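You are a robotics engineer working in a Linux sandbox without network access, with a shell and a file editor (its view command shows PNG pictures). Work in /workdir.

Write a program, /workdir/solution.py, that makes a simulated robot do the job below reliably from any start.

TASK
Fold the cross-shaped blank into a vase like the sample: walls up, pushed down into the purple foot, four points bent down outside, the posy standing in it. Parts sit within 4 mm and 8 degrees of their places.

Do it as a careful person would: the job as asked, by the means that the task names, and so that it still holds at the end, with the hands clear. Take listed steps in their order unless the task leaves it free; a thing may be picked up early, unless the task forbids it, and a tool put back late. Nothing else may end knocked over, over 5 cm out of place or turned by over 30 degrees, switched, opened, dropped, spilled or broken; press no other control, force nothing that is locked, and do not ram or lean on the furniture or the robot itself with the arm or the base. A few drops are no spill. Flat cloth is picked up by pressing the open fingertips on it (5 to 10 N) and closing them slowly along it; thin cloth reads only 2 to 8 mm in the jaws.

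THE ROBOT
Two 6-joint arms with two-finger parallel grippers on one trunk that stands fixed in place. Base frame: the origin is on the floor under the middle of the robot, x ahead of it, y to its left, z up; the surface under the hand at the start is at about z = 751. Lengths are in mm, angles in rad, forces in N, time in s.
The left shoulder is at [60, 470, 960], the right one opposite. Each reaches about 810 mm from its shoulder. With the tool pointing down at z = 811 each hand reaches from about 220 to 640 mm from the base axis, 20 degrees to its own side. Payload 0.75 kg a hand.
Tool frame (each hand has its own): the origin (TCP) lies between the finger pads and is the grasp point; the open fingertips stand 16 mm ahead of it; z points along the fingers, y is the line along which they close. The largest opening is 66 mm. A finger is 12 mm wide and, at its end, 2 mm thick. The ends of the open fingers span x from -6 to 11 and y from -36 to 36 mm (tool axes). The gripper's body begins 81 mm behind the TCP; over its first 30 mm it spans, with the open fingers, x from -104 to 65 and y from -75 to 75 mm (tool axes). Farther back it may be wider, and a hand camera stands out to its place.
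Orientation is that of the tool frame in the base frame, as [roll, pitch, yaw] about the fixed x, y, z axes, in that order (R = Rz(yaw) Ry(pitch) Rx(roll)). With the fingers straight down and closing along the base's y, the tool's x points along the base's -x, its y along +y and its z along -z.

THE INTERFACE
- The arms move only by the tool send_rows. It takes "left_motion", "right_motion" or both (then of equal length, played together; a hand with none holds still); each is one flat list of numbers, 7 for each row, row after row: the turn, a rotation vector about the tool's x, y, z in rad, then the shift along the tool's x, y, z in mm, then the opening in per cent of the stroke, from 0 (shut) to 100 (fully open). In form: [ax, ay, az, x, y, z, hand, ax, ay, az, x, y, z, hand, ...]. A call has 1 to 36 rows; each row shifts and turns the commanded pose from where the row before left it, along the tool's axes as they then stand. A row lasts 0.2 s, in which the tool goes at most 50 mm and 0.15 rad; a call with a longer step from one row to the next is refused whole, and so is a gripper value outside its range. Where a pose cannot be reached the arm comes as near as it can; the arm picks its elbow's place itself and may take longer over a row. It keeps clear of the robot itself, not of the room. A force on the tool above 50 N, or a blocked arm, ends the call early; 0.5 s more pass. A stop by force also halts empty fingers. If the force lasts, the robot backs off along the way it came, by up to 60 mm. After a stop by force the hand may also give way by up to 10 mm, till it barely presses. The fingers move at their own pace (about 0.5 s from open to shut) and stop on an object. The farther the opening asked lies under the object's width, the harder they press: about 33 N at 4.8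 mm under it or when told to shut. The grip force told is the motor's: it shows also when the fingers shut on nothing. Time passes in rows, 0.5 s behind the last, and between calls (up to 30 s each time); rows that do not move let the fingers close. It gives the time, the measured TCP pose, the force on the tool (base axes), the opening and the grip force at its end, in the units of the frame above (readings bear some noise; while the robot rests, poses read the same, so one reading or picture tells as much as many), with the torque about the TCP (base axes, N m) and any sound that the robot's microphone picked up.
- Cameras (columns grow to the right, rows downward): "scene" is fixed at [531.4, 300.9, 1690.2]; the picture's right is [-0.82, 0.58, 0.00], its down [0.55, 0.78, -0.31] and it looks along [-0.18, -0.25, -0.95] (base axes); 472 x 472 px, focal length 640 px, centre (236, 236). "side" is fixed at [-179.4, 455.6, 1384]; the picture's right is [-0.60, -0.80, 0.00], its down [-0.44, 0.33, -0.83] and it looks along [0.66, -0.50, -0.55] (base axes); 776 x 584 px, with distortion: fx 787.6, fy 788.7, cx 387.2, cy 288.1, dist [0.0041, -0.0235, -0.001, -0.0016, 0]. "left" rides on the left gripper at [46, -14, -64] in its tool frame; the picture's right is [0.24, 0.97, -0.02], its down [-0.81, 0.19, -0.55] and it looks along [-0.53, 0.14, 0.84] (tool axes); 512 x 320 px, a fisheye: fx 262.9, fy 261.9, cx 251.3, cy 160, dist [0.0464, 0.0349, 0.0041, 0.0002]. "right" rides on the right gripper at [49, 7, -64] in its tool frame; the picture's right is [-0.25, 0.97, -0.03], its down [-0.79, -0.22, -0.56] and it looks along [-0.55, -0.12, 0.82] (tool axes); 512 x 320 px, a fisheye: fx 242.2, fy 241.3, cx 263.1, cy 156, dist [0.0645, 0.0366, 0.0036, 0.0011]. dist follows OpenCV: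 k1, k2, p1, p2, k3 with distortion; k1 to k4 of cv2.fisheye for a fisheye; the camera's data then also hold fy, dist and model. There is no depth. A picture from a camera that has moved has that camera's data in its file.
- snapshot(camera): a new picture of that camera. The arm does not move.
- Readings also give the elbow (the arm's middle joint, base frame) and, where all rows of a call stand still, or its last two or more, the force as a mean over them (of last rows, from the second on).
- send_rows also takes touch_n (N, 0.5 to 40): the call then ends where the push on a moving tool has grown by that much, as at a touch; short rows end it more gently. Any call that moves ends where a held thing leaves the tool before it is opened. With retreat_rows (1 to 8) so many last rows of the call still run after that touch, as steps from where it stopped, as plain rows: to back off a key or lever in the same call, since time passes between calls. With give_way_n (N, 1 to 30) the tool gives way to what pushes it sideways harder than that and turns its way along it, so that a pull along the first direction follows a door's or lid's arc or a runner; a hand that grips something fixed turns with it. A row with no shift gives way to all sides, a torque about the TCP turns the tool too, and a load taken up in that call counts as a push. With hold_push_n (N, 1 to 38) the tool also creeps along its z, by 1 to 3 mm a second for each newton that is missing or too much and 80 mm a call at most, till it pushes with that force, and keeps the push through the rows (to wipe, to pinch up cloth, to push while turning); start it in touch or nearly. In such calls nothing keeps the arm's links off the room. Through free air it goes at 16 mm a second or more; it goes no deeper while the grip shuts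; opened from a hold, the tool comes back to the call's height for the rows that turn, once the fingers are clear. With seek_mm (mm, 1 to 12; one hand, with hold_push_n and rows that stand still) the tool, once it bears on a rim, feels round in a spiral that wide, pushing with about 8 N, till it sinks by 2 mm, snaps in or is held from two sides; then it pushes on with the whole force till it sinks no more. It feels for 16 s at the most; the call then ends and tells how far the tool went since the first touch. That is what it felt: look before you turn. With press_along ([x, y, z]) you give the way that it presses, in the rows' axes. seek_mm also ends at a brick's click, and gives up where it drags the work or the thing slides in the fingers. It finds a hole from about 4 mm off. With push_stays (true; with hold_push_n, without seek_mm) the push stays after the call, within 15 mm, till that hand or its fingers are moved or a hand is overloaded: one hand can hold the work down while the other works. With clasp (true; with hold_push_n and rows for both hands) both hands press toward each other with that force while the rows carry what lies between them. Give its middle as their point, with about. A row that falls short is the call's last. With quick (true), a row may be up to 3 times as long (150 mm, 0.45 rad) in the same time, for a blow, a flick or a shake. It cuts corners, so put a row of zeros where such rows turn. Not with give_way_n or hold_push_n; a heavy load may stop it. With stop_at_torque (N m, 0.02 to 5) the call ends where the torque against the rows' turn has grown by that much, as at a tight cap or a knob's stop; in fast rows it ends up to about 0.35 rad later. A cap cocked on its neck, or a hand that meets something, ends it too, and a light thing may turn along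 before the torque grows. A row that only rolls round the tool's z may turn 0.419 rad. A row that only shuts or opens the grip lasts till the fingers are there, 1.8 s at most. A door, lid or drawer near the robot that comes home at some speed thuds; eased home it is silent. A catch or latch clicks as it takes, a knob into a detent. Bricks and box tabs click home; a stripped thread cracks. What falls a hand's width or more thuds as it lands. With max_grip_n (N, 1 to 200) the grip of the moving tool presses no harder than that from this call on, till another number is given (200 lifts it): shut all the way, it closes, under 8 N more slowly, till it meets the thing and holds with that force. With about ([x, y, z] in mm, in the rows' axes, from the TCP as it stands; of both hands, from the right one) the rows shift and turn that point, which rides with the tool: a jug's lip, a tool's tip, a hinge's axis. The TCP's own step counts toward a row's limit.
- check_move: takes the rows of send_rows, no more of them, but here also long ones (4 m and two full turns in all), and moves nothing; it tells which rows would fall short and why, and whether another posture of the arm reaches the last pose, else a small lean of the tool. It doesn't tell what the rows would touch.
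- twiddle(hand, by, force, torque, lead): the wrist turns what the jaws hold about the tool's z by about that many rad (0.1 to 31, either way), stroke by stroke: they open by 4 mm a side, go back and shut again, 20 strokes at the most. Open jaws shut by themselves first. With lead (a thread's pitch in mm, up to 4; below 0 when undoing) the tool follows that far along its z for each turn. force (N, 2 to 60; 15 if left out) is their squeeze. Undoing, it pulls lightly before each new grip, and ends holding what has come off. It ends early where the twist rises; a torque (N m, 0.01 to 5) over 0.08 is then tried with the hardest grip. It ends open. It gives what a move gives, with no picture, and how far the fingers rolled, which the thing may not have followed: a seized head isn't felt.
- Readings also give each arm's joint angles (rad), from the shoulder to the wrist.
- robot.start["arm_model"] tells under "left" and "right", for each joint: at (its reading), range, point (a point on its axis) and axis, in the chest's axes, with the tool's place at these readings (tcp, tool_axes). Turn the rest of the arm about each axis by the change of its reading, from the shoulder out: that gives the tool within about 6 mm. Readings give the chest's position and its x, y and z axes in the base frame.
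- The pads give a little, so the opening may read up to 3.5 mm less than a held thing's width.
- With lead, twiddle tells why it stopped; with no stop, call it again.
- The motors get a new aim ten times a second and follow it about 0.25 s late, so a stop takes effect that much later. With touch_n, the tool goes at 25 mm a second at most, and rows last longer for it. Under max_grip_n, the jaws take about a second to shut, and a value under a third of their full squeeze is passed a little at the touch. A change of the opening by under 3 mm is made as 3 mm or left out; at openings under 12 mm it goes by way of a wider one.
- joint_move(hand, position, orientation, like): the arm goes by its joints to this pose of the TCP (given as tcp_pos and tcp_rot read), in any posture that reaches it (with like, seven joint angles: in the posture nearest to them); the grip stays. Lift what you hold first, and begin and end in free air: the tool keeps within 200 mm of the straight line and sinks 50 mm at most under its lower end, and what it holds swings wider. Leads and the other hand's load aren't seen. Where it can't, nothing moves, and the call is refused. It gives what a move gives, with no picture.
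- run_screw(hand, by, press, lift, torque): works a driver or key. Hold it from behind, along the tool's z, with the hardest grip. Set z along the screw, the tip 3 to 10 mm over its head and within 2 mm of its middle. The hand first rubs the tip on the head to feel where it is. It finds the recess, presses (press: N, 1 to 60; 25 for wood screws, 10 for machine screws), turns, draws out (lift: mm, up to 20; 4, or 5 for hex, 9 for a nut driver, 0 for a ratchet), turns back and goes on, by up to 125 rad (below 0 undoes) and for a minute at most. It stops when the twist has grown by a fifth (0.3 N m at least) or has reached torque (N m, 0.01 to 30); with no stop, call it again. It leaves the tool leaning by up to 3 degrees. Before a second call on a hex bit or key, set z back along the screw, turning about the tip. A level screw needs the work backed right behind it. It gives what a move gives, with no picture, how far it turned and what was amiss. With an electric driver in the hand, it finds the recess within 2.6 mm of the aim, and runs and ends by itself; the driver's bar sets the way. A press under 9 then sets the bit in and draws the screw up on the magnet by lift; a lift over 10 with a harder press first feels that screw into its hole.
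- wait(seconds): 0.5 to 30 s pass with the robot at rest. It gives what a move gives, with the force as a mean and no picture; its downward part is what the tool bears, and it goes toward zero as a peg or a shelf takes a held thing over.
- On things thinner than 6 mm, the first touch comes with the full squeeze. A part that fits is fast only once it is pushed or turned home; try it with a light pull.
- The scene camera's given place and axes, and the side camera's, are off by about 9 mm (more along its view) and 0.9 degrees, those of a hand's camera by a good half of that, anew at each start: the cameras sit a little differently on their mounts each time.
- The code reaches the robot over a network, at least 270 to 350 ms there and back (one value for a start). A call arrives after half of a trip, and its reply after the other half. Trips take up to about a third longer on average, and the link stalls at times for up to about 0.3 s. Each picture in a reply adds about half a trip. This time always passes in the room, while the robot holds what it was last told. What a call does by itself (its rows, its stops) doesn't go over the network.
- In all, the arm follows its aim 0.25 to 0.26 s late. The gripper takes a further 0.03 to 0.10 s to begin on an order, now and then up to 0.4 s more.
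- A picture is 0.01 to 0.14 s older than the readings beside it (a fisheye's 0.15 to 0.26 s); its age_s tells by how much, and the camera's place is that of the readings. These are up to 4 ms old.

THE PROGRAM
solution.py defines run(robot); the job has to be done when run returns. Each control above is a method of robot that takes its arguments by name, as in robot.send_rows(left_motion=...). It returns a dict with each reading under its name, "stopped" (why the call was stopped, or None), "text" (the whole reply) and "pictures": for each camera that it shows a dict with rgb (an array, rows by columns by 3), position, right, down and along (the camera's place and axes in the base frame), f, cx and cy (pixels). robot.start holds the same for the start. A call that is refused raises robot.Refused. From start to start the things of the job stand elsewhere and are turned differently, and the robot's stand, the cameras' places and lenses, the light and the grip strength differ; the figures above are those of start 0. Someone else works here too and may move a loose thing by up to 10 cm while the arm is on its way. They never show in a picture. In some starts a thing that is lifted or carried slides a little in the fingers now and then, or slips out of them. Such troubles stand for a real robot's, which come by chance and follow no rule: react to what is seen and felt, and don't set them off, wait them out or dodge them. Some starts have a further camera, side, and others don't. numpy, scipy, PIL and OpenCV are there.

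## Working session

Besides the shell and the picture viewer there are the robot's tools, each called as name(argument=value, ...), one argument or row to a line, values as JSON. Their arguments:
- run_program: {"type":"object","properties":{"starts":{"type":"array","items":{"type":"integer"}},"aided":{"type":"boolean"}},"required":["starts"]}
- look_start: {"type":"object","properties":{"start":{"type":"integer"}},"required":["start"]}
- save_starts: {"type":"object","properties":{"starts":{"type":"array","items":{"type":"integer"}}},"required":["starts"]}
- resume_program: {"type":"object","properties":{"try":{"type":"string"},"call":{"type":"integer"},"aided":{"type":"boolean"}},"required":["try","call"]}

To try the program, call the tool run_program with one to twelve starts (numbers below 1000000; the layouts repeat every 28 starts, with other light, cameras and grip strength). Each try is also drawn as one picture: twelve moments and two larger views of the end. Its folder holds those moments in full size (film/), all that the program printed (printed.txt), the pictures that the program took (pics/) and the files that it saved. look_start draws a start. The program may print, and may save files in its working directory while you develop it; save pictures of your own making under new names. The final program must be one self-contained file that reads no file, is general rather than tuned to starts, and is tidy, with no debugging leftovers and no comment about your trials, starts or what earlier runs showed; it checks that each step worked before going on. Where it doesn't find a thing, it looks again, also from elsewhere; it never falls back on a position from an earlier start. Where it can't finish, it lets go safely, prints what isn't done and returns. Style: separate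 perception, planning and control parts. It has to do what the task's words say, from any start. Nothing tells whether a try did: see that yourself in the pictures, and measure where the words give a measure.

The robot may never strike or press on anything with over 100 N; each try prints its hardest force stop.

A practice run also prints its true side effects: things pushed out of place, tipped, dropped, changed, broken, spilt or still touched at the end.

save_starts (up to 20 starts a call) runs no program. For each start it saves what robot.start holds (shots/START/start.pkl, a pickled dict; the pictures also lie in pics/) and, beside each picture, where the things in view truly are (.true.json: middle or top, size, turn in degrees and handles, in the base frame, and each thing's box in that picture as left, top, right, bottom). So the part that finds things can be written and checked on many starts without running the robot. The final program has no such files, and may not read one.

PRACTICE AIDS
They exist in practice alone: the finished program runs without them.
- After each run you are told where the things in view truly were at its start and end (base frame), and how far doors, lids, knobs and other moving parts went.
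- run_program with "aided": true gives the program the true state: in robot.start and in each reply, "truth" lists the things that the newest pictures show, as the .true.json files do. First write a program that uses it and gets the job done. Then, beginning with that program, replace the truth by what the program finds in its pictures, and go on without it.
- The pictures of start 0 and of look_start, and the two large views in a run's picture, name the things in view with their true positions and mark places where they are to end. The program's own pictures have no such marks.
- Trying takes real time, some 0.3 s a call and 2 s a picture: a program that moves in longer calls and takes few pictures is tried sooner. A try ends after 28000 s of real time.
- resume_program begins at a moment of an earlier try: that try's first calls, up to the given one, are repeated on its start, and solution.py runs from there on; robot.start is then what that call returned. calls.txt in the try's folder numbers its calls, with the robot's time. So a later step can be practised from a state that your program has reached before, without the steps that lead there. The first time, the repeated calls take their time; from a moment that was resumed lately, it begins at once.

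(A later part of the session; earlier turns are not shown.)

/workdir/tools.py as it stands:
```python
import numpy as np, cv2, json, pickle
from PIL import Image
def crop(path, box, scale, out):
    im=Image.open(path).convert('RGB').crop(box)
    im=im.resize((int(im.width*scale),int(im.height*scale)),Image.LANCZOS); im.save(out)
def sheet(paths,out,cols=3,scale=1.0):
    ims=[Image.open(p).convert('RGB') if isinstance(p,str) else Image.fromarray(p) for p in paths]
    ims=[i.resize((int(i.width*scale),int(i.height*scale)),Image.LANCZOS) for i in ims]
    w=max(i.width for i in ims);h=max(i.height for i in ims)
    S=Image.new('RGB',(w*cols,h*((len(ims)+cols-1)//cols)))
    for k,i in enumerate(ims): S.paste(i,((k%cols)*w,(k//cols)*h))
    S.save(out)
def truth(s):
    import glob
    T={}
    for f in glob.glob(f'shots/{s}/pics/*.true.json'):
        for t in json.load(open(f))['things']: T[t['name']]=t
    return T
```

View /workdir/v/b.png

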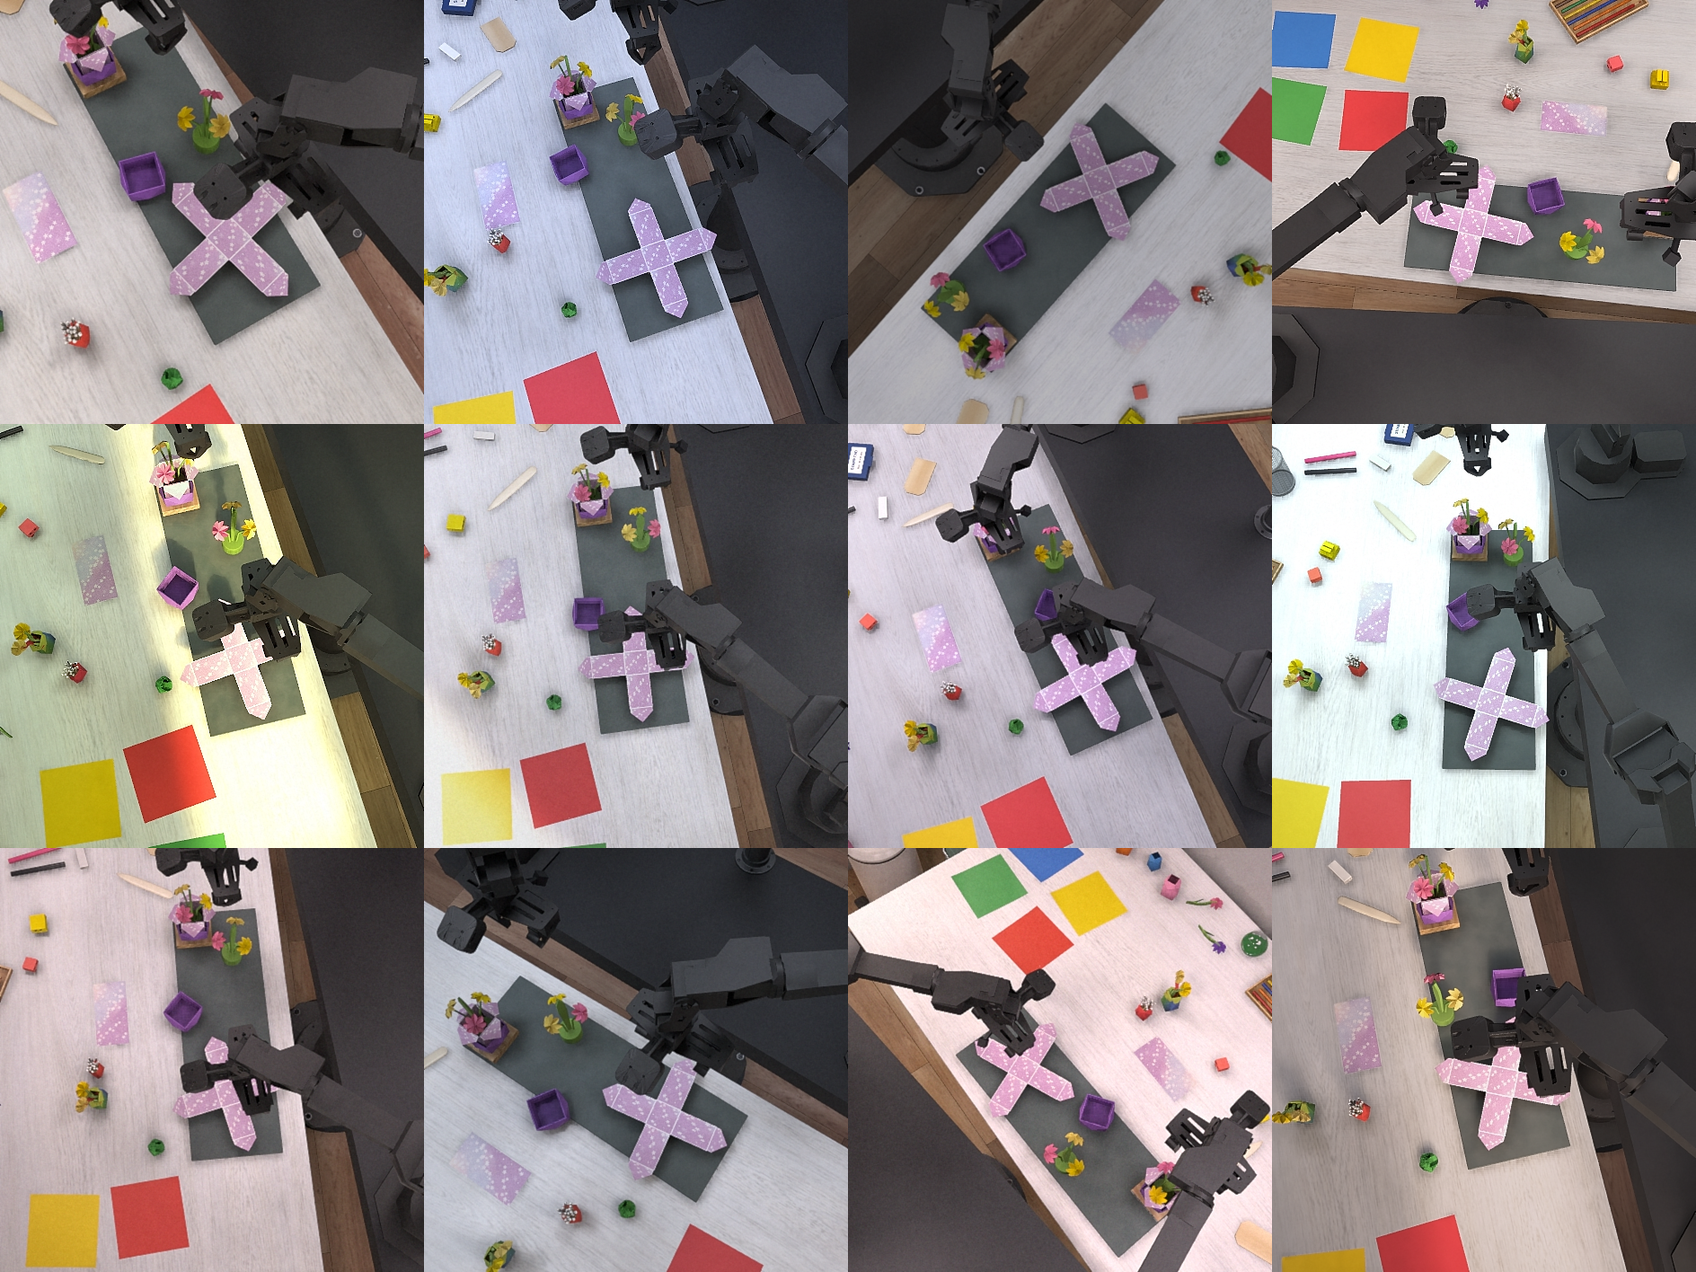

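```bash
cd /workdir && ls -la shots/17 shots/17/pics; python3 -c "
from tools import *
import os
d=pickle.load(open('shots/17/start.pkl','rb'))
print(d.keys(), d.get('text'), d['pictures'].keys())
for s in range(18,28):
    T=truth(s)
    o=f'{s:2d} side={int(os.path.exists(f\"shots/{s}/pics/000_side.png\"))}'
    for n in ['purple vase foot','blossom vase blank','paper posy','sample vase','folding board']:
        if n in T: t=T[n]; o+=' | '+n.split()[-1]+' %d,%d,%d'%tuple(t['centre'])+' y%d t%d'%(t['yaw'],t['tilt'])
    print(o, T['blossom vase blank']['size'][0],T['purple vase foot']['size'][0])
sheet([f'shots/{s}/pics/000_side.png' for s in (1,2,9,11,12,16)],'v/b.png',3,0.75)
"
```

```text
shots/17:
total 2960
drwxr-xr-x  3 agent agent    4096 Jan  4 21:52 .
drwxr-xr-x 30 agent agent    4096 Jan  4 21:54 ..
drwxr-xr-x  2 agent agent    4096 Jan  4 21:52 pics
-rw-r--r--  1 agent agent 3016262 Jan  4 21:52 start.pkl

shots/17/pics:
total 1500
drwxr-xr-x 2 agent agent   4096 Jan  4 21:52 .
drwxr-xr-x 3 agent agent   4096 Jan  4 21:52 ..
-rw-r--r-- 1 agent agent    270 Jan  1  1970 000_left.json
-rw-r--r-- 1 agent agent 207327 Jan  1  1970 000_left.png
-rw-r--r-- 1 agent agent    276 Jan  1  1970 000_right.json
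-rw-r--r-- 1 agent agent 200790 Jan  1  1970 000_right.png
-rw-r--r-- 1 agent agent    193 Jan  1  1970 000_scene.json
-rw-r--r-- 1 agent agent 380705 Jan  1  1970 000_scene.png
-rw-r--r-- 1 agent agent    277 Jan  1  1970 000_side.json
-rw-r--r-- 1 agent agent 715609 Jan  1  1970 000_side.png
dict_keys(['stopped', 'text', 'time', 'left_tcp_pos', 'left_tcp_rot', 'left_ft_force', 'left_moment', 'left_finger_gap', 'left_grip_force', 'left_joint angles', 'left_elbow', 'right_tcp_pos', 'right_tcp_rot', 'right_ft_force', 'right_moment', 'right_finger_gap', 'right_grip_force', 'right_joint angles', 'right_elbow', 'chest position', 'chest axes', 'pictures', 'arm_model']) time: 0.0
left_tcp_pos: [275.1, 90.4, 1064.1]
left_tcp_rot: [3.122, -0.01, 3.138]
left_ft_force: [-1.0, -0.8, 1.0]
left_moment: [0.0, -0.02, -0.03]
left_finger_gap: 66.0
left_grip_force: 0.1
left_joint angles: [1.054, 0.29, 0.0, 1.169, 0.002, 1.705, 1.051]
left_elbow: [130.2, 345.8, 1231.1]
right_tcp_pos: [388.7, -299.0, 1084.3]
right_tcp_rot: [-3.131, -0.019, -3.138]
right_ft_force: [0.9, 0.9, -0.3]
right_moment: [0.01, -0.01, -0.05]
right_finger_gap: 66.0
right_grip_force: 0.0
right_joint angles: [0.48, 0.056, 0.0, 1.422, 0.0, 1.686, 0.475]
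right_elbow: [128.3, -435.0, 1255.9]
chest position: [0.1, -0.1, 959.9]
chest axes: [[1.0, -0.0001, 0.0], [0.0001, 1.0, 0.0], [0.0, 0.0, 1.0]] dict_keys(['scene', 'right', 'left', 'side'])
18 side=1 | foot 441,-20,772 y-157 t0 | blank 369,124,784 y104 t0 | posy 314,-185,840 y-111 t0 | vase 400,-273,851 y-92 t0 | board 358,-26,765 y-92 t0 52.0 78.0
19 side=1 | foot 496,-31,771 y-62 t0 | blank 381,140,783 y87 t0 | posy 348,-129,839 y-71 t0 | vase 467,-251,850 y-85 t0 | board 395,-11,764 y-85 t0 52.0 78.0
20 side=1 | foot 445,176,781 y-159 t0 | blank 341,290,793 y-69 t0 | posy 331,-18,849 y-62 t0 | vase 433,-98,860 y-84 t0 | board 355,140,774 y-84 t0 52.0 78.0
21 side=1 | foot 479,-75,783 y-132 t0 | blank 390,102,795 y-73 t0 | posy 485,32,851 y112 t0 | vase 473,-289,862 y-86 t0 | board 405,-48,776 y-86 t0 52.0 78.0
22 side=1 | foot 424,-72,783 y-177 t0 | blank 394,211,795 y78 t0 | posy 398,-202,851 y17 t0 | vase 502,-176,862 y-81 t0 | board 414,58,776 y-81 t0 52.0 78.0
23 side=1 | foot 422,-34,767 y35 t0 | blank 338,170,779 y-96 t0 | posy 338,-126,835 y-60 t0 | vase 441,-218,846 y-82 t0 | board 357,18,760 y-82 t0 52.0 78.0
24 side=1 | foot 334,-35,767 y145 t0 | blank 333,141,779 y111 t0 | posy 337,-160,834 y-151 t0 | vase 438,-243,846 y-82 t0 | board 352,-8,759 y-82 t0 52.0 78.0
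25 side=1 | foot 432,-33,771 y-98 t0 | blank 377,153,783 y-67 t0 | posy 367,-152,838 y-155 t0 | vase 458,-239,850 y-85 t0 | board 387,1,763 y-85 t0 52.0 78.0
26 side=1 | foot 435,-39,782 y176 t0 | blank 361,165,794 y96 t0 | posy 335,-152,849 y8 t0 | vase 430,-228,861 y-88 t0 | board 369,15,774 y-88 t0 52.0 78.0
27 side=1 | foot 320,-67,780 y4 t0 | blank 381,153,792 y66 t0 | posy 579,-73,782 y83 t84 | vase 406,-244,859 y-95 t0 | board 374,5,772 y-95 t0 52.0 78.0
```

View /workdir/v/b.png

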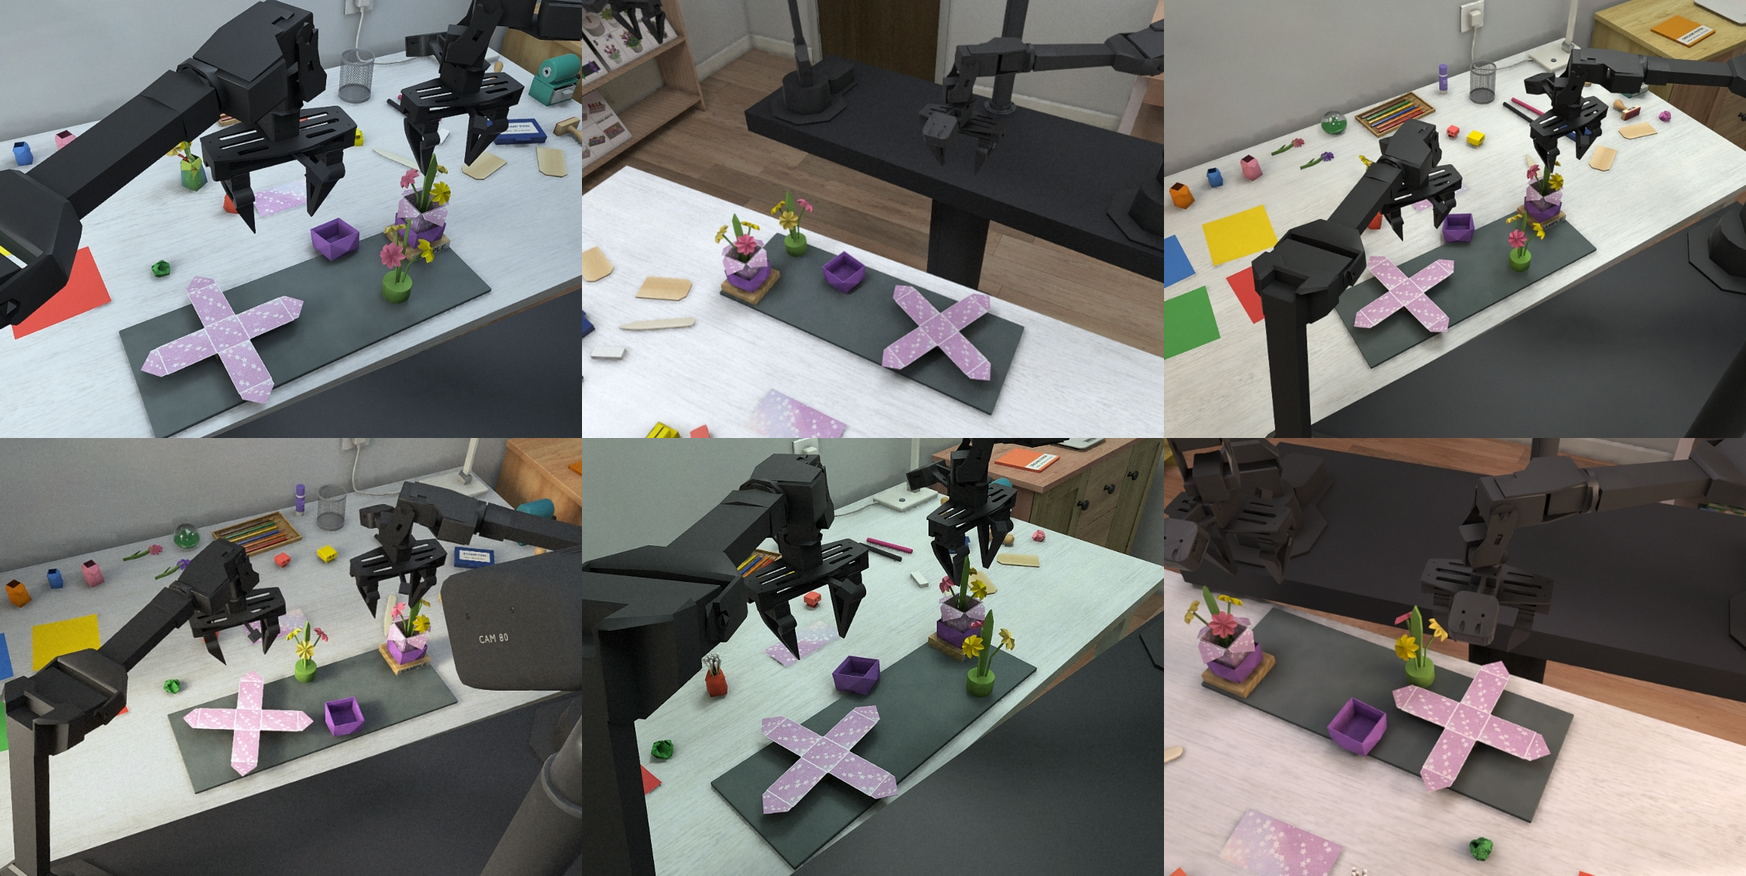

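look_start(
  start=17,
)

```text
time: 0.0
left_tcp_pos: [275.1, 90.4, 1064.1]
left_tcp_rot: [3.122, -0.01, 3.138]
left_ft_force: [-1.0, -0.8, 1.0]
left_moment: [0.0, -0.02, -0.03]
left_finger_gap: 66.0
left_grip_force: 0.1
left_joint angles: [1.054, 0.29, 0.0, 1.169, 0.002, 1.705, 1.051]
left_elbow: [130.2, 345.8, 1231.1]
right_tcp_pos: [388.7, -299.0, 1084.3]
right_tcp_rot: [-3.131, -0.019, -3.138]
right_ft_force: [0.9, 0.9, -0.3]
right_moment: [0.01, -0.01, -0.05]
right_finger_gap: 66.0
right_grip_force: 0.0
right_joint angles: [0.48, 0.056, 0.0, 1.422, 0.0, 1.686, 0.475]
right_elbow: [128.3, -435.0, 1255.9]
chest position: [0.1, -0.1, 959.9]
chest axes: [[1.0, -0.0001, 0.0], [0.0001, 1.0, 0.0], [0.0, 0.0, 1.0]]
pictures: runs/003_start17/pics/000_scene.png, runs/003_start17/pics/000_right.png, runs/003_start17/pics/000_left.png, runs/003_start17/pics/000_side.png
```

```bash
cd /workdir && python3 -c "
from tools import *
sheet(['runs/003_start17/pics/000_side.png','shots/27/pics/000_side.png','shots/21/pics/000_side.png','shots/20/pics/000_side.png'],'v/b.png',2,1)
"
```

```text
(no output)
```

View /workdir/v/b.png

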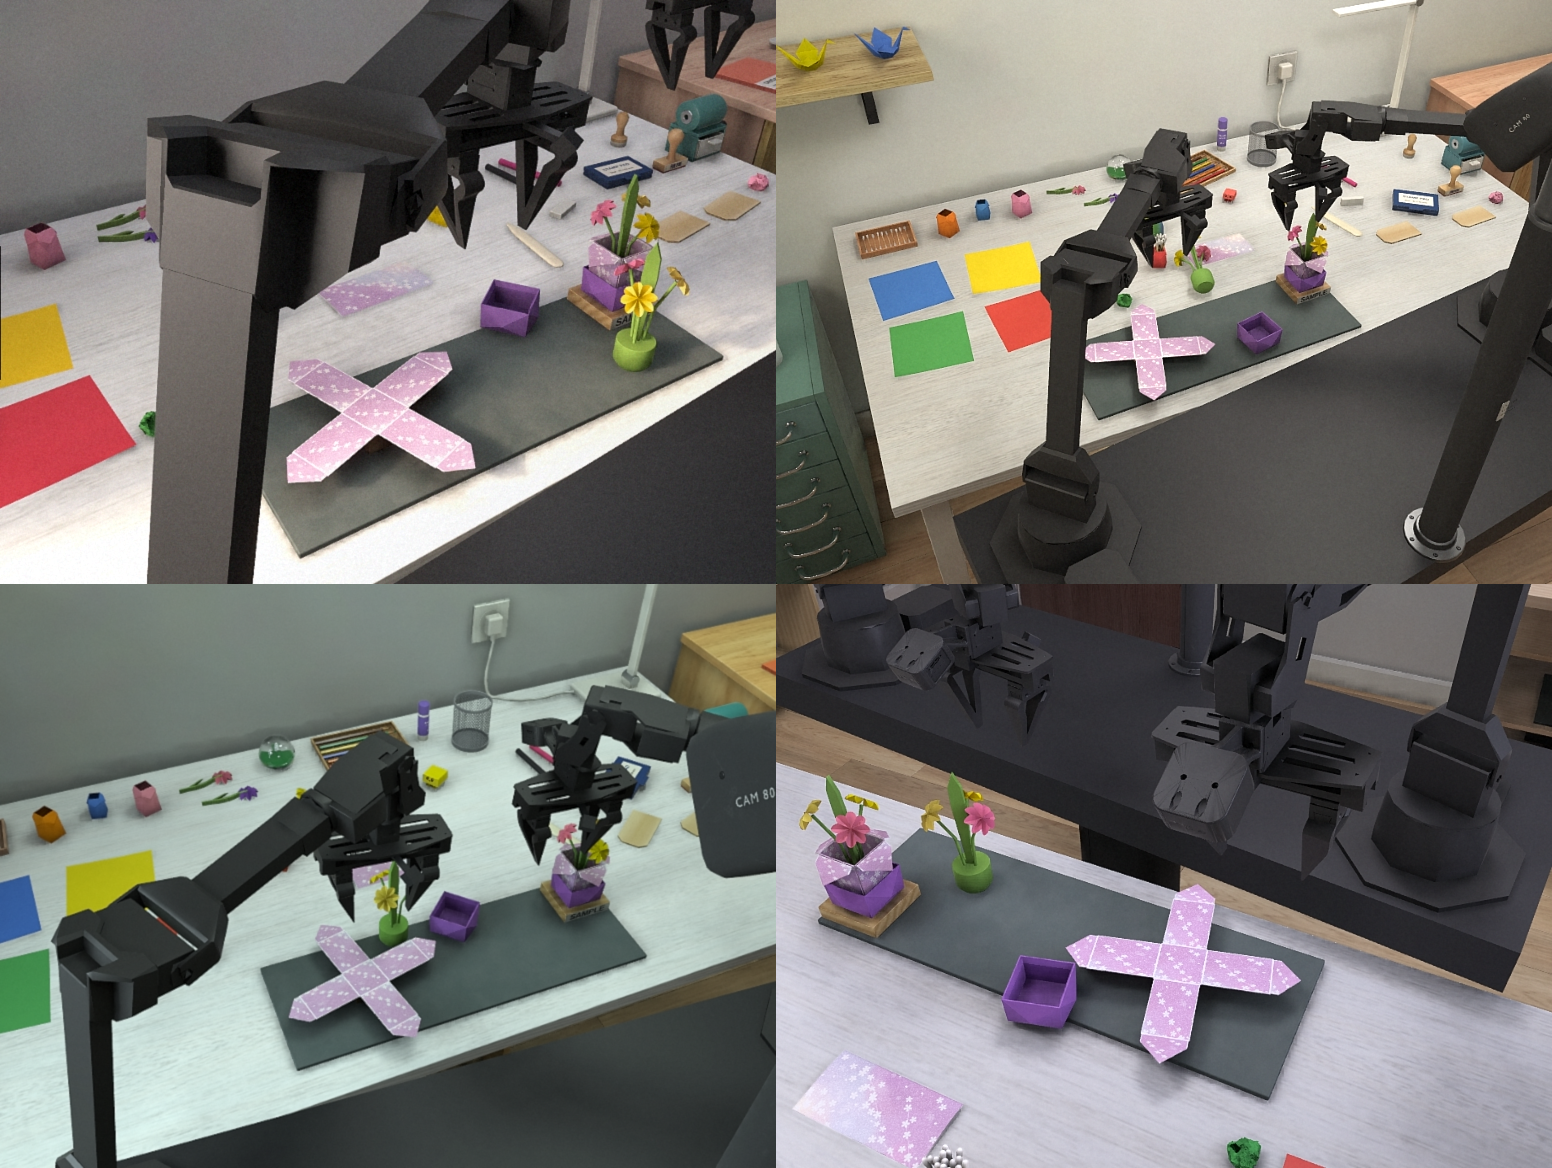

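```bash
cd /workdir && mkdir -p dev && cat > dev/base.py <<'E'
import numpy as np, cv2, json, pickle, time
from scipy.spatial.transform import Rotation as Rot

def rpy(a): return Rot.from_euler('xyz',a).as_matrix()
def rv(v): return Rot.from_rotvec(v).as_matrix()
def logR(R): return Rot.from_matrix(R).as_rotvec()
def Rz(a): return rv([0,0,a])
DOWN=np.diag([-1.,1,-1])
np.set_printoptions(precision=2,suppress=True,linewidth=200)
class Bot:
    def __init__(s,robot):
        s.r=robot; s.last=robot.start; s.log=[]; s.truth={}
        s.cmd={h:s.pose(h) for h in('left','right')}
        s.g={h:min(100,s.last[h+'_finger_gap']/0.66) for h in('left','right')}
        for h in s.g:
            if s.last[h+'_grip_force']>3: s.g[h]=0
        s.note(robot.start,'start')
    def note(s,r,tag):
        if 'left_tcp_pos' in r: s.last=r
        for t in r.get('truth',None) or []:
            if isinstance(t,dict) and 'name' in t: s.truth[t['name']]=t
        s.log.append((tag,r,dict(s.cmd)))
        return r
    def pose(s,h): return np.array(s.last[h+'_tcp_pos'],float),rpy(s.last[h+'_tcp_rot'])
    def rows(s,p0,R0,p1,R1,g,v=30,w=0.12,n=None):
        d=logR(R0.T@R1)
        n=n or max(1,int(np.ceil(max(np.linalg.norm(p1-p0)/v,np.linalg.norm(d)/w))))
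        out=[];R=R0
        for i in range(n):
            out.append([*(d/n),*(R.T@(p1-p0)/n),g]); R=R@rv(d/n)
        return out
    def go(s,h,p=None,R=None,g=None,v=30,w=0.12,still=0,quiet=False,**kw):
        p0,R0=s.cmd[h]
        p=p0 if p is None else np.array(p,float); R=R0 if R is None else R
        if g is not None: s.g[h]=g
        rows=s.rows(p0,R0,p,R,s.g[h],v,w)+[[0]*6+[s.g[h]]]*still
        s.cmd[h]=(p,R)
        for i in range(0,len(rows),36):
            r=s.note(s.r.send_rows(**{h+'_motion':[float(x) for row in rows[i:i+36] for x in row]},**kw),'go')
        q,Q=s.pose(h)
        if not quiet: print(len(s.log)-1,h,'to',p,'err',q-p,np.degrees(logR(Q@R.T)),'F',r[h+'_ft_force'],'gap',r[h+'_finger_gap'],r[h+'_grip_force'],r['stopped'],'t',r['time'])
        return r
    def snap(s,c): return s.note(s.r.snapshot(camera=c),'snap')
    def save(s): pickle.dump(s.log,open('log.pkl','wb'))
E
cat > dev/e1.py <<'E'
def run(robot):
    b=Bot(robot)
    print(type(robot.start.get('truth')), dir(robot))
    try:
        r=b.go('left',still=1); print(r['text'], r['pictures'].keys(), r.keys())
        b.go('left',still=1)
        b.go('right',[330,-250,1080],DOWN)
        b.go('left',[370,131,950],DOWN)
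        r=b.snap('left'); print(r['text'], r.keys())
        b.go('left',still=1)
        b.go('left',[370,131,870],DOWN,g=0)
        b.snap('left')
        b.go('left',[440,0,980],DOWN,g=100)
        b.go('left',[440,-35,900],Rz(-1.0)@DOWN)
        b.snap('left')
        b.go('left',[430,-42,850],Rz(-1.0)@DOWN)
        b.snap('left'); b.snap('side')
        b.go('left',[430,-42,1000],Rz(-1.0)@DOWN)
        b.go('left',[400,60,1050],rv([-0.9,0,0])@Rz(-np.pi/2)@DOWN,g=100)
        b.go('right',[400,-100,1020],Rz(np.pi/2)@DOWN,g=0)
        b.snap('left'); b.snap('side')
        b.go('right',[400,-100,1020],DOWN,g=0)
        b.snap('left'); b.snap('side'); b.snap('scene')
        b.go('left',[400,200,1050],DOWN)
        b.go('right',[420,-150,960],Rz(-1.2)@rv([0,-0.3,0])@DOWN,g=100)
        b.snap('right')
    finally: b.save()
E
cat dev/base.py dev/e1.py > solution.py
```

```text
(no output)
```

run_program(
  starts=[0],
  aided=true,
)

```text
start 0: the program ran to its end; ended at 39 s after 26 calls; force stops 0; side effects: none; picture: runs/004_start0/film.png
truly, at the start (base frame, mm): purple vase foot middle [425.0, -42.0, 777.0], turned 161.0 degrees; blossom vase blank middle [370.0, 131.0, 790.0], turned 99.0 degrees; paper posy middle [302.0, -39.0, 845.0], turned 68.0 degrees; blossom vase blank back wall middle [307.0, 121.0, 790.0], turned to -0.1 degrees (shut 90.0, open 0.0); blossom vase blank right wall middle [360.0, 193.0, 789.0], turned to -0.2 degrees (shut 90.0, open 0.0); blossom vase blank back point middle [260.0, 114.0, 789.0], turned to -0.0 degrees (shut -122.0, open 0.0); blossom vase blank right point middle [352.0, 241.0, 789.0], turned to -0.0 degrees (shut -122.0, open 0.0); blossom vase blank left wall middle [380.0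, 69.0, 790.0], turned to -0.2 degrees (shut 90.0, open 0.0); blossom vase blank front wall middle [432.0, 141.0, 790.0], turned to -0.1 degrees (shut 90.0, open 0.0); sample vase middle [379.0, -271.0, 857.0], turned -96.0 degrees; blossom vase blank left point middle [387.0, 22.0, 789.0], turned to -0.0 degrees (shut -122.0, open 0.0); folding board middle [354.0, -21.0, 770.0], turned -96.0 degrees; blossom vase blank front point middle [479.0, 149.0, 790.0], turned to -0.0 degrees (shut -122.0, open 0.0); bone folder middle [519.0, -297.0, 754.0], turned 110.0 degrees; crumpled green paper ball middle [570.0, 258.0, 764.0], turned -43.0 degrees; lilac blossom paper middle [607.0, -94.0, 753.0], its own corners [[651.0, -23.0, 751.0], [634.0, -172.0, 751.0], [634.0, -172.0, 751.0], [651.0, -23.0, 751.0]], 51% lying open
truly, at the end (base frame, mm): purple vase foot middle [425.0, -42.0, 777.0], turned 161.0 degrees; blossom vase blank middle [370.0, 131.0, 790.0], turned 99.0 degrees; paper posy middle [302.0, -39.0, 845.0], turned 68.0 degrees; blossom vase blank right point middle [352.0, 241.0, 789.0], turned to -0.0 degrees (shut -122.0, open 0.0); blossom vase blank right wall middle [360.0, 193.0, 789.0], turned to -0.2 degrees (shut 90.0, open 0.0); blossom vase blank back wall middle [307.0, 121.0, 790.0], turned to -0.1 degrees (shut 90.0, open 0.0); blossom vase blank back point middle [260.0, 114.0, 789.0], turned to -0.0 degrees (shut -122.0, open 0.0); sample vase middle [379.0, -271.0, 857.0], turned -96.0 degrees; blossom vase blank front wall middle [432.0, 141.0, 790.0], turned to -0.1 degrees (shut 90.0, open 0.0); blossom vase blank left wall middle [380.0, 69.0, 790.0], turned to -0.2 degrees (shut 90.0, open 0.0); blossom vase blank left point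 middle [387.0, 22.0, 789.0], turned to -0.0 degrees (shut -122.0, open 0.0); folding board middle [354.0, -21.0, 770.0], turned -96.0 degrees; blossom vase blank front point middle [479.0, 149.0, 790.0], turned to -0.0 degrees (shut -122.0, open 0.0); bone folder middle [519.0, -297.0, 754.0], turned 110.0 degrees; lilac blossom paper middle [607.0, -94.0, 753.0], its own corners [[651.0, -23.0, 751.0], [634.0, -172.0, 751.0], [634.0, -172.0, 751.0], [651.0, -23.0, 751.0]], 51% lying open; red paper cube figure middle [680.0, -225.0, 764.0], turned -105.0 degrees
truly, parts that move: blossom vase blank back wall turns from 90 (shut) to 0 (open) degrees: -0.1 at the start, -0.1 to -0.1 on the way, -0.1 at the end; blossom vase blank right wall turns from 90 (shut) to 0 (open) degrees: -0.2 at the start, -0.2 to -0.2 on the way, -0.2 at the end; blossom vase blank back point turns from -122 (shut) to 0 (open) degrees: -0 at the start, -0 to -0 on the way, -0 at the end; blossom vase blank right point turns from -122 (shut) to 0 (open) degrees: -0 at the start, -0 to -0 on the way, -0 at the end; blossom vase blank left wall turns from 90 (shut) to 0 (open) degrees: -0.2 at the start, -0.2 to -0.2 on the way, -0.2 at the end; blossom vase blank front wall turns from 90 (shut) to 0 (open) degrees: -0.1 at the start, -0.1 to -0.1 on the way, -0.1 at the end; blossom vase blank left point turns from -122 (shut) to 0 (open) degrees: -0 at the start, -0 to -0 on the way, -0 at the end; blossom vase blank front point turns from -122 (shut) to 0 (open) degrees: -0 at the start, -0 to -0 on the way, -0 at the end
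[-0.12, 0.01, -0.04]
right_finger_gap: 66.0
right_grip_force: 0.1
right_joint angles: [0.899, 0.257, 0.0, 1.433, 0.002, 1.473, 0.894]
right_elbow: [143.1, -365.0, 1235.1]
left joints allow a turn about the tool's z of: [3.84, -2.094]
chest position: [0.0, -0.1, 960.1]
chest axes: [[1.0, 0.0, 0.0], [0.0, 1.0, 0.0], [0.0, 0.0, 1.0]] dict_keys([]) dict_keys(['stopped', 'text', 'time', 'left_tcp_pos', 'left_tcp_rot', 'left_ft_force', 'left_mean force', 'left_moment', 'left_finger_gap', 'left_grip_force', 'left_joint angles', 'left_elbow', 'right_tcp_pos', 'right_tcp_rot', 'right_ft_force', 'right_mean force', 'right_moment', 'right_finger_gap', 'right_grip_force', 'right_joint angles', 'right_elbow', "left joints allow a turn about the tool's z of", 'chest position', 'chest axes', 'truth', 'pictures'])
2 left to [ 318.3  154.4 1012.8] err [-0.7  0.3  0.1] [ 0.    0.17 -0.  ] F [-2.3, 1.3, -1.5] gap 66.0 0.1 None t 2.4
3 right to [ 330. -250. 1080.] err [-1.8  5.5 -2.4] [0.09 0.23 0.02] F [6.8, 8.2, 3.7] gap 66.0 0.0 None t 4.3
4 left to [370. 131. 950.] err [-3.7  1.5  0.8] [ 0.32  0.4  -0.04] F [-7.5, 8.4, -2.4] gap 66.0 0.2 None t 5.8
taken dict_keys(['stopped', 'text', 'taken', 'truth', 'pictures'])
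6 left to [370. 131. 950.] err [-3.3  1.   0.5] [ 0.21  0.29 -0.09] F [-7.4, 7.9, -1.9] gap 66.0 0.0 None t 7.7
7 left to [370. 131. 870.] err [ 0.5 -2.4  7. ] [-0.61 -0.4  -0.09] F [1.0, -0.5, 4.0] gap 0.0 23.7 None t 9.1
9 left to [440.   0. 980.] err [-13.9  30.9 -23.3] [-0.03  0.11 -0.09] F [-7.8, 9.6, -1.0] gap 65.8 0.1 None t 11.9
10 left to [440. -35. 900.] err [-15.   46.1   6.7] [ 0.4   0.34 22.71] F [-4.4, 5.2, 1.9] gap 65.8 0.0 None t 14.0
12 left to [430. -42. 850.] err [-13.7  44.   -6.9] [ 1.22  0.73 22.19] F [15.7, -19.4, -2.1] gap 65.8 0.0 None t 15.8
15 left to [ 430.  -42. 1000.] err [-14.6  44.9 -95.5] [ 0.23  0.17 22.08] F [-5.7, 7.2, 0.9] gap 65.8 0.0 None t 18.2
16 left to [ 400.   60. 1050.] err [-52.2  21.  -98.1] [ 0.44 -0.16 21.62] F [6.2, -7.4, -2.1] gap 65.8 0.0 None t 20.9
17 right to [ 400. -100. 1020.] err [ 1.5 -2.5  0.5] [ 0.12  0.2  -0.93] F [-10.6, -13.3, -4.8] gap 0.0 26.0 None t 24.6
20 right to [ 400. -100. 1020.] err [ 2.6 -0.8  0.3] [0.21 0.   0.09] F [4.9, 4.5, 3.2] gap 0.0 25.7 None t 29.4
24 left to [ 400.  200. 1050.] err [-109.8   14.5  -95. ] [-0.2  -0.04 21.29] F [-5.9, 5.7, -2.8] gap 65.8 0.0 None t 35.0
25 right to [ 420. -150.  960.] err [0.1 3.3 4.8] [0.82 0.11 0.48] F [-2.7, -1.5, 2.7] gap 66.0 0.1 None t 38.1
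```

```bash
cd /workdir && ls runs/004_start0 runs/004_start0/pics; head -c 1800 runs/004_start0/printed.txt; head -c 600 runs/004_start0/calls.txt; python3 -c "
import pickle
L=pickle.load(open('runs/004_start0/log.pkl','rb'))
for i in (7,9,10,12,15,16):
    t=L[i][1]['text']
    print(i,[l for l in t.split('\n') if not l.startswith(('right','chest','truth'))])
"
```

```text
runs/004_start0:
calls.txt
film
film.png
log.pkl
pics
printed.txt
solution.py

runs/004_start0/pics:
000_left.json
000_left.png
000_right.json
000_right.png
000_scene.json
000_scene.png
000_side.json
000_side.png
006_left.json
006_left.png
009_left.json
009_left.png
013_left.json
013_left.png
015_left.json
015_left.png
016_side.json
016_side.png
022_left.json
022_left.png
023_side.json
023_side.png
025_left.json
025_left.png
027_side.json
027_side.png
028_scene.json
028_scene.png
032_right.json
032_right.png
<class 'list'> ['Refused', '__class__', '__copy__', '__deepcopy__', '__delattr__', '__dict__', '__dir__', '__doc__', '__eq__', '__firstlineno__', '__format__', '__ge__', '__getattr__', '__getattribute__', '__getstate__', '__gt__', '__hash__', '__init__', '__init_subclass__', '__le__', '__lt__', '__module__', '__ne__', '__new__', '__reduce__', '__reduce_ex__', '__repr__', '__setattr__', '__sizeof__', '__static_attributes__', '__str__', '__subclasshook__', '__weakref__', '_answer', '_n', 'start']
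1 left to [ 318.3  154.4 1012.8] err [-0.7  0.3  0.1] [ 0.    0.17 -0.  ] F [-1.1, 2.3, -1.0] gap 66.0 0.1 None t 1.1
time: 1.1
left_tcp_pos: [317.6, 154.7, 1012.9]
left_tcp_rot: [3.122, -0.017, 3.138]
left_ft_force: [-1.1, 2.3, -1.0]
left_mean force: [-2.6, 2.6, -1.36]
left_moment: [0.01, -0.12, 0.07]
left_finger_gap: 66.0
left_grip_force: 0.1
left_joint angles: [0.885, 0.187, 0.0, 1.489, 0.002, 1.494, 0.881]
left_elbow: [131.9, 382.0, 1244.1]
right_tcp_pos: [325.8, -135.3, 999.5]
right_tcp_rot: [-3.124, -0.014, -3.136]
right_ft_force: [0.9, 1.2, 1.2]
right_mean force: [0.95, 1.07, 0.47]
right_moment: [-0.12, 0.01, -0.04]
right_finger_gap: 66.0
right_grip_force: 0.1
right_joint angles: [0.899, 0.257, 0.0, 1.433, 0.002, 1.473, 0.894]
right_elbow: [143.1, -365.0, 1235.1]
left joints allow a turn about the tool's z of: [3.84, -2.094]
chest position: [0.0, -0.1, 960.1]
chest axes: [[1.0, 0.0, 0.0], [0.0, 1.0, 0.0], [0.0, 0.0, 1.0]] dict_keys([]) dict_keys(['stopped', 'text', 'time', 'left_tcp_pos', 'left_tcp_rot', 'left_ft_force', 'left_mean force', 'left_moment', 'left_finger_gap', 'left_grip_force', 'left_joint angles', 'left_elbow', 'right_tcp_pos', 'right_tcp_rot', 'right_ft_force', 'right_mean force', 'right_moment', 'right_finger_gap', 'right_grip_force', 'right_joint angles',1 1.1 s send_rows
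2 2.4 s send_rows
3 4.3 s send_rows
4 5.8 s send_rows
5 6.2 s snapshot
6 7.7 s send_rows
7 9.1 s send_rows
8 9.5 s snapshot
9 11.9 s send_rows
10 14.0 s send_rows
11 14.3 s snapshot
12 15.8 s send_rows
13 16.2 s snapshot
14 16.7 s snapshot
15 18.2 s send_rows
16 20.9 s send_rows
17 24.6 s send_rows
18 25.0 s snapshot
19 25.5 s snapshot
20 29.4 s send_rows
21 29.8 s snapshot
22 30.3 s snapshot
23 30.9 s snapshot
24 35.0 s send_rows
25 38.1 s send_rows
26 38.5 s snapshot
7 ['time: 9.1', 'left_tcp_pos: [370.5, 128.6, 877.0]', 'left_tcp_rot: [-3.131, 0.007, 3.14]', 'left_ft_force: [1.0, -0.5, 4.0]', 'left_moment: [-0.03, 0.05, 0.07]', 'left_finger_gap: 0.0', 'left_grip_force: 23.7', 'left_joint angles: [0.833, 0.461, 0.0, 1.543, 0.002, 1.127, 0.829]', 'left_elbow: [186.0, 332.0, 1202.1]', "left joints allow a turn about the tool's z of: [3.84, -2.094]"]
9 ['time: 11.9', 'left_tcp_pos: [426.1, 30.9, 956.7]', 'left_tcp_rot: [-3.141, -0.002, 3.14]', 'left_ft_force: [-7.8, 9.6, -1.0]', 'left_moment: [-0.03, -0.11, -0.06]', 'left_finger_gap: 65.8', 'left_grip_force: 0.1', 'left_joint angles: [0.874, 0.991, 0.0, 0.302, 0.002, 1.85, 0.874]', 'left_elbow: [242.0, 252.0, 1074.0]', 'left hand out of reach, approached as far as the arm can: row 6 (row 6: the arm is stretched; short by 14.0 mm and 0.0 rad)', "left joints allow a turn about the tool's z of: [3.84, -2.094]"]
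10 ['time: 14.0', 'left_tcp_pos: [425.0, 11.1, 906.7]', 'left_tcp_rot: [3.141, -0.009, 2.538]', 'left_ft_force: [-4.4, 5.2, 1.9]', 'left_moment: [0.09, -0.03, 0.09]', 'left_finger_gap: 65.8', 'left_grip_force: 0.0', 'left_joint angles: [0.899, 1.108, 0.0, 0.243, 0.002, 1.799, 0.293]', 'left_elbow: [244.0, 238.8, 1041.1]', 'left hand out of reach, approached as far as the arm can: row 6 (row 6: the arm is stretched; short by 6.0 mm and 0.052 rad)', "left joints allow a turn about the tool's z of: [3.316, -2.618]"]
12 ['time: 15.8', 'left_tcp_pos: [416.3, 2.0, 843.1]', 'left_tcp_rot: [3.136, -0.024, 2.529]', 'left_ft_force: [15.7, -19.4, -2.1]', 'left_moment: [0.05, -0.03, -0.1]', 'left_finger_gap: 65.8', 'left_grip_force: 0.0', 'left_joint angles: [0.92, 1.086, 0.0, 0.501, 0.002, 1.581, 0.305]', 'left_elbow: [238.0, 237.0, 1046.9]', "left joints allow a turn about the tool's z of: [3.316, -2.618]"]
15 ['time: 18.2', 'left_tcp_pos: [415.4, 2.9, 904.5]', 'left_tcp_rot: [3.141, -0.005, 2.527]', 'left_ft_force: [-5.7, 7.2, 0.9]', 'left_moment: [-0.01, -0.08, -0.05]', 'left_finger_gap: 65.8', 'left_grip_force: 0.0', 'left_joint angles: [0.92, 1.098, 0.0, 0.271, 0.002, 1.78, 0.305]', 'left_elbow: [238.0, 236.0, 1043.9]', 'left hand out of reach, approached as far as the arm can: row 2 (row 2: the arm is stretched; short by 11.0 mm and 0.0 rad)', "left joints allow a turn about the tool's z of: [3.316, -2.618]"]
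16 ['time: 20.9', 'left_tcp_pos: [347.8, 81.0, 951.9]', 'left_tcp_rot: [3.135, 0.893, 1.943]', 'left_ft_force: [6.2, -7.4, -2.1]', 'left_moment: [-0.03, 0.05, -0.06]', 'left_finger_gap: 65.8', 'left_grip_force: 0.0', 'left_joint angles: [0.817, 0.108, 0.0, 2.082, 1.269, 0.302, -1.504]', 'left_elbow: [122.9, 403.0, 1252.1]', "left joints allow a turn about the tool's z of: [1.571, -4.538]"]
```

View /workdir/runs/004_start0/film.png

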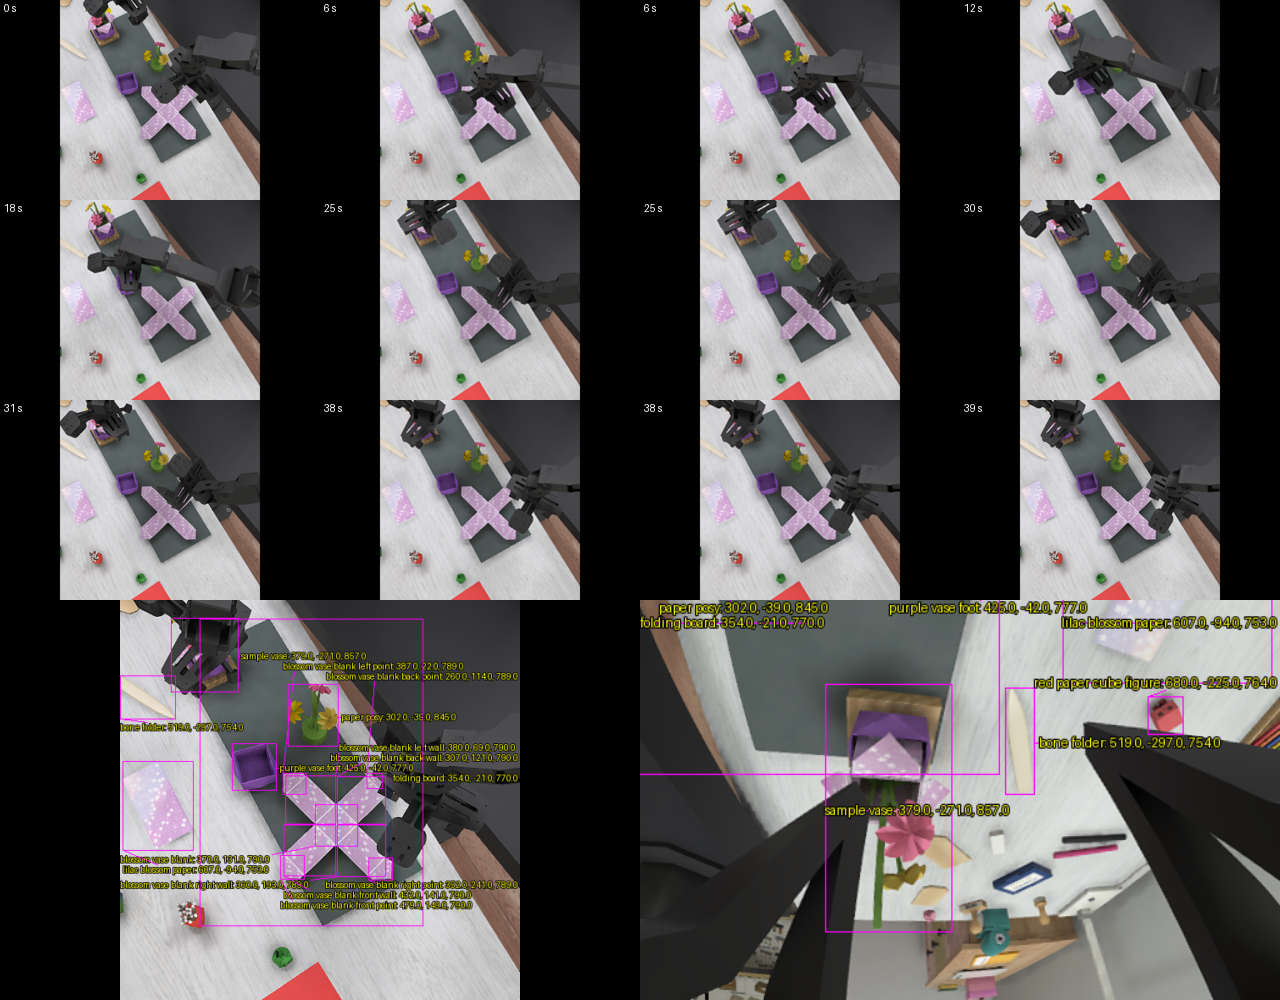

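```bash
cd /workdir && python3 -c "
from tools import *
p='runs/004_start0/pics/'
sheet([p+n+'.png' for n in ['006_left','009_left','013_left','015_left','022_left','032_right']],'v/b.png',2,1.6)
sheet([p+n+'.png' for n in ['016_side','023_side','027_side']],'v/a.png',2,1.0)
"
```

```text
(no output)
```

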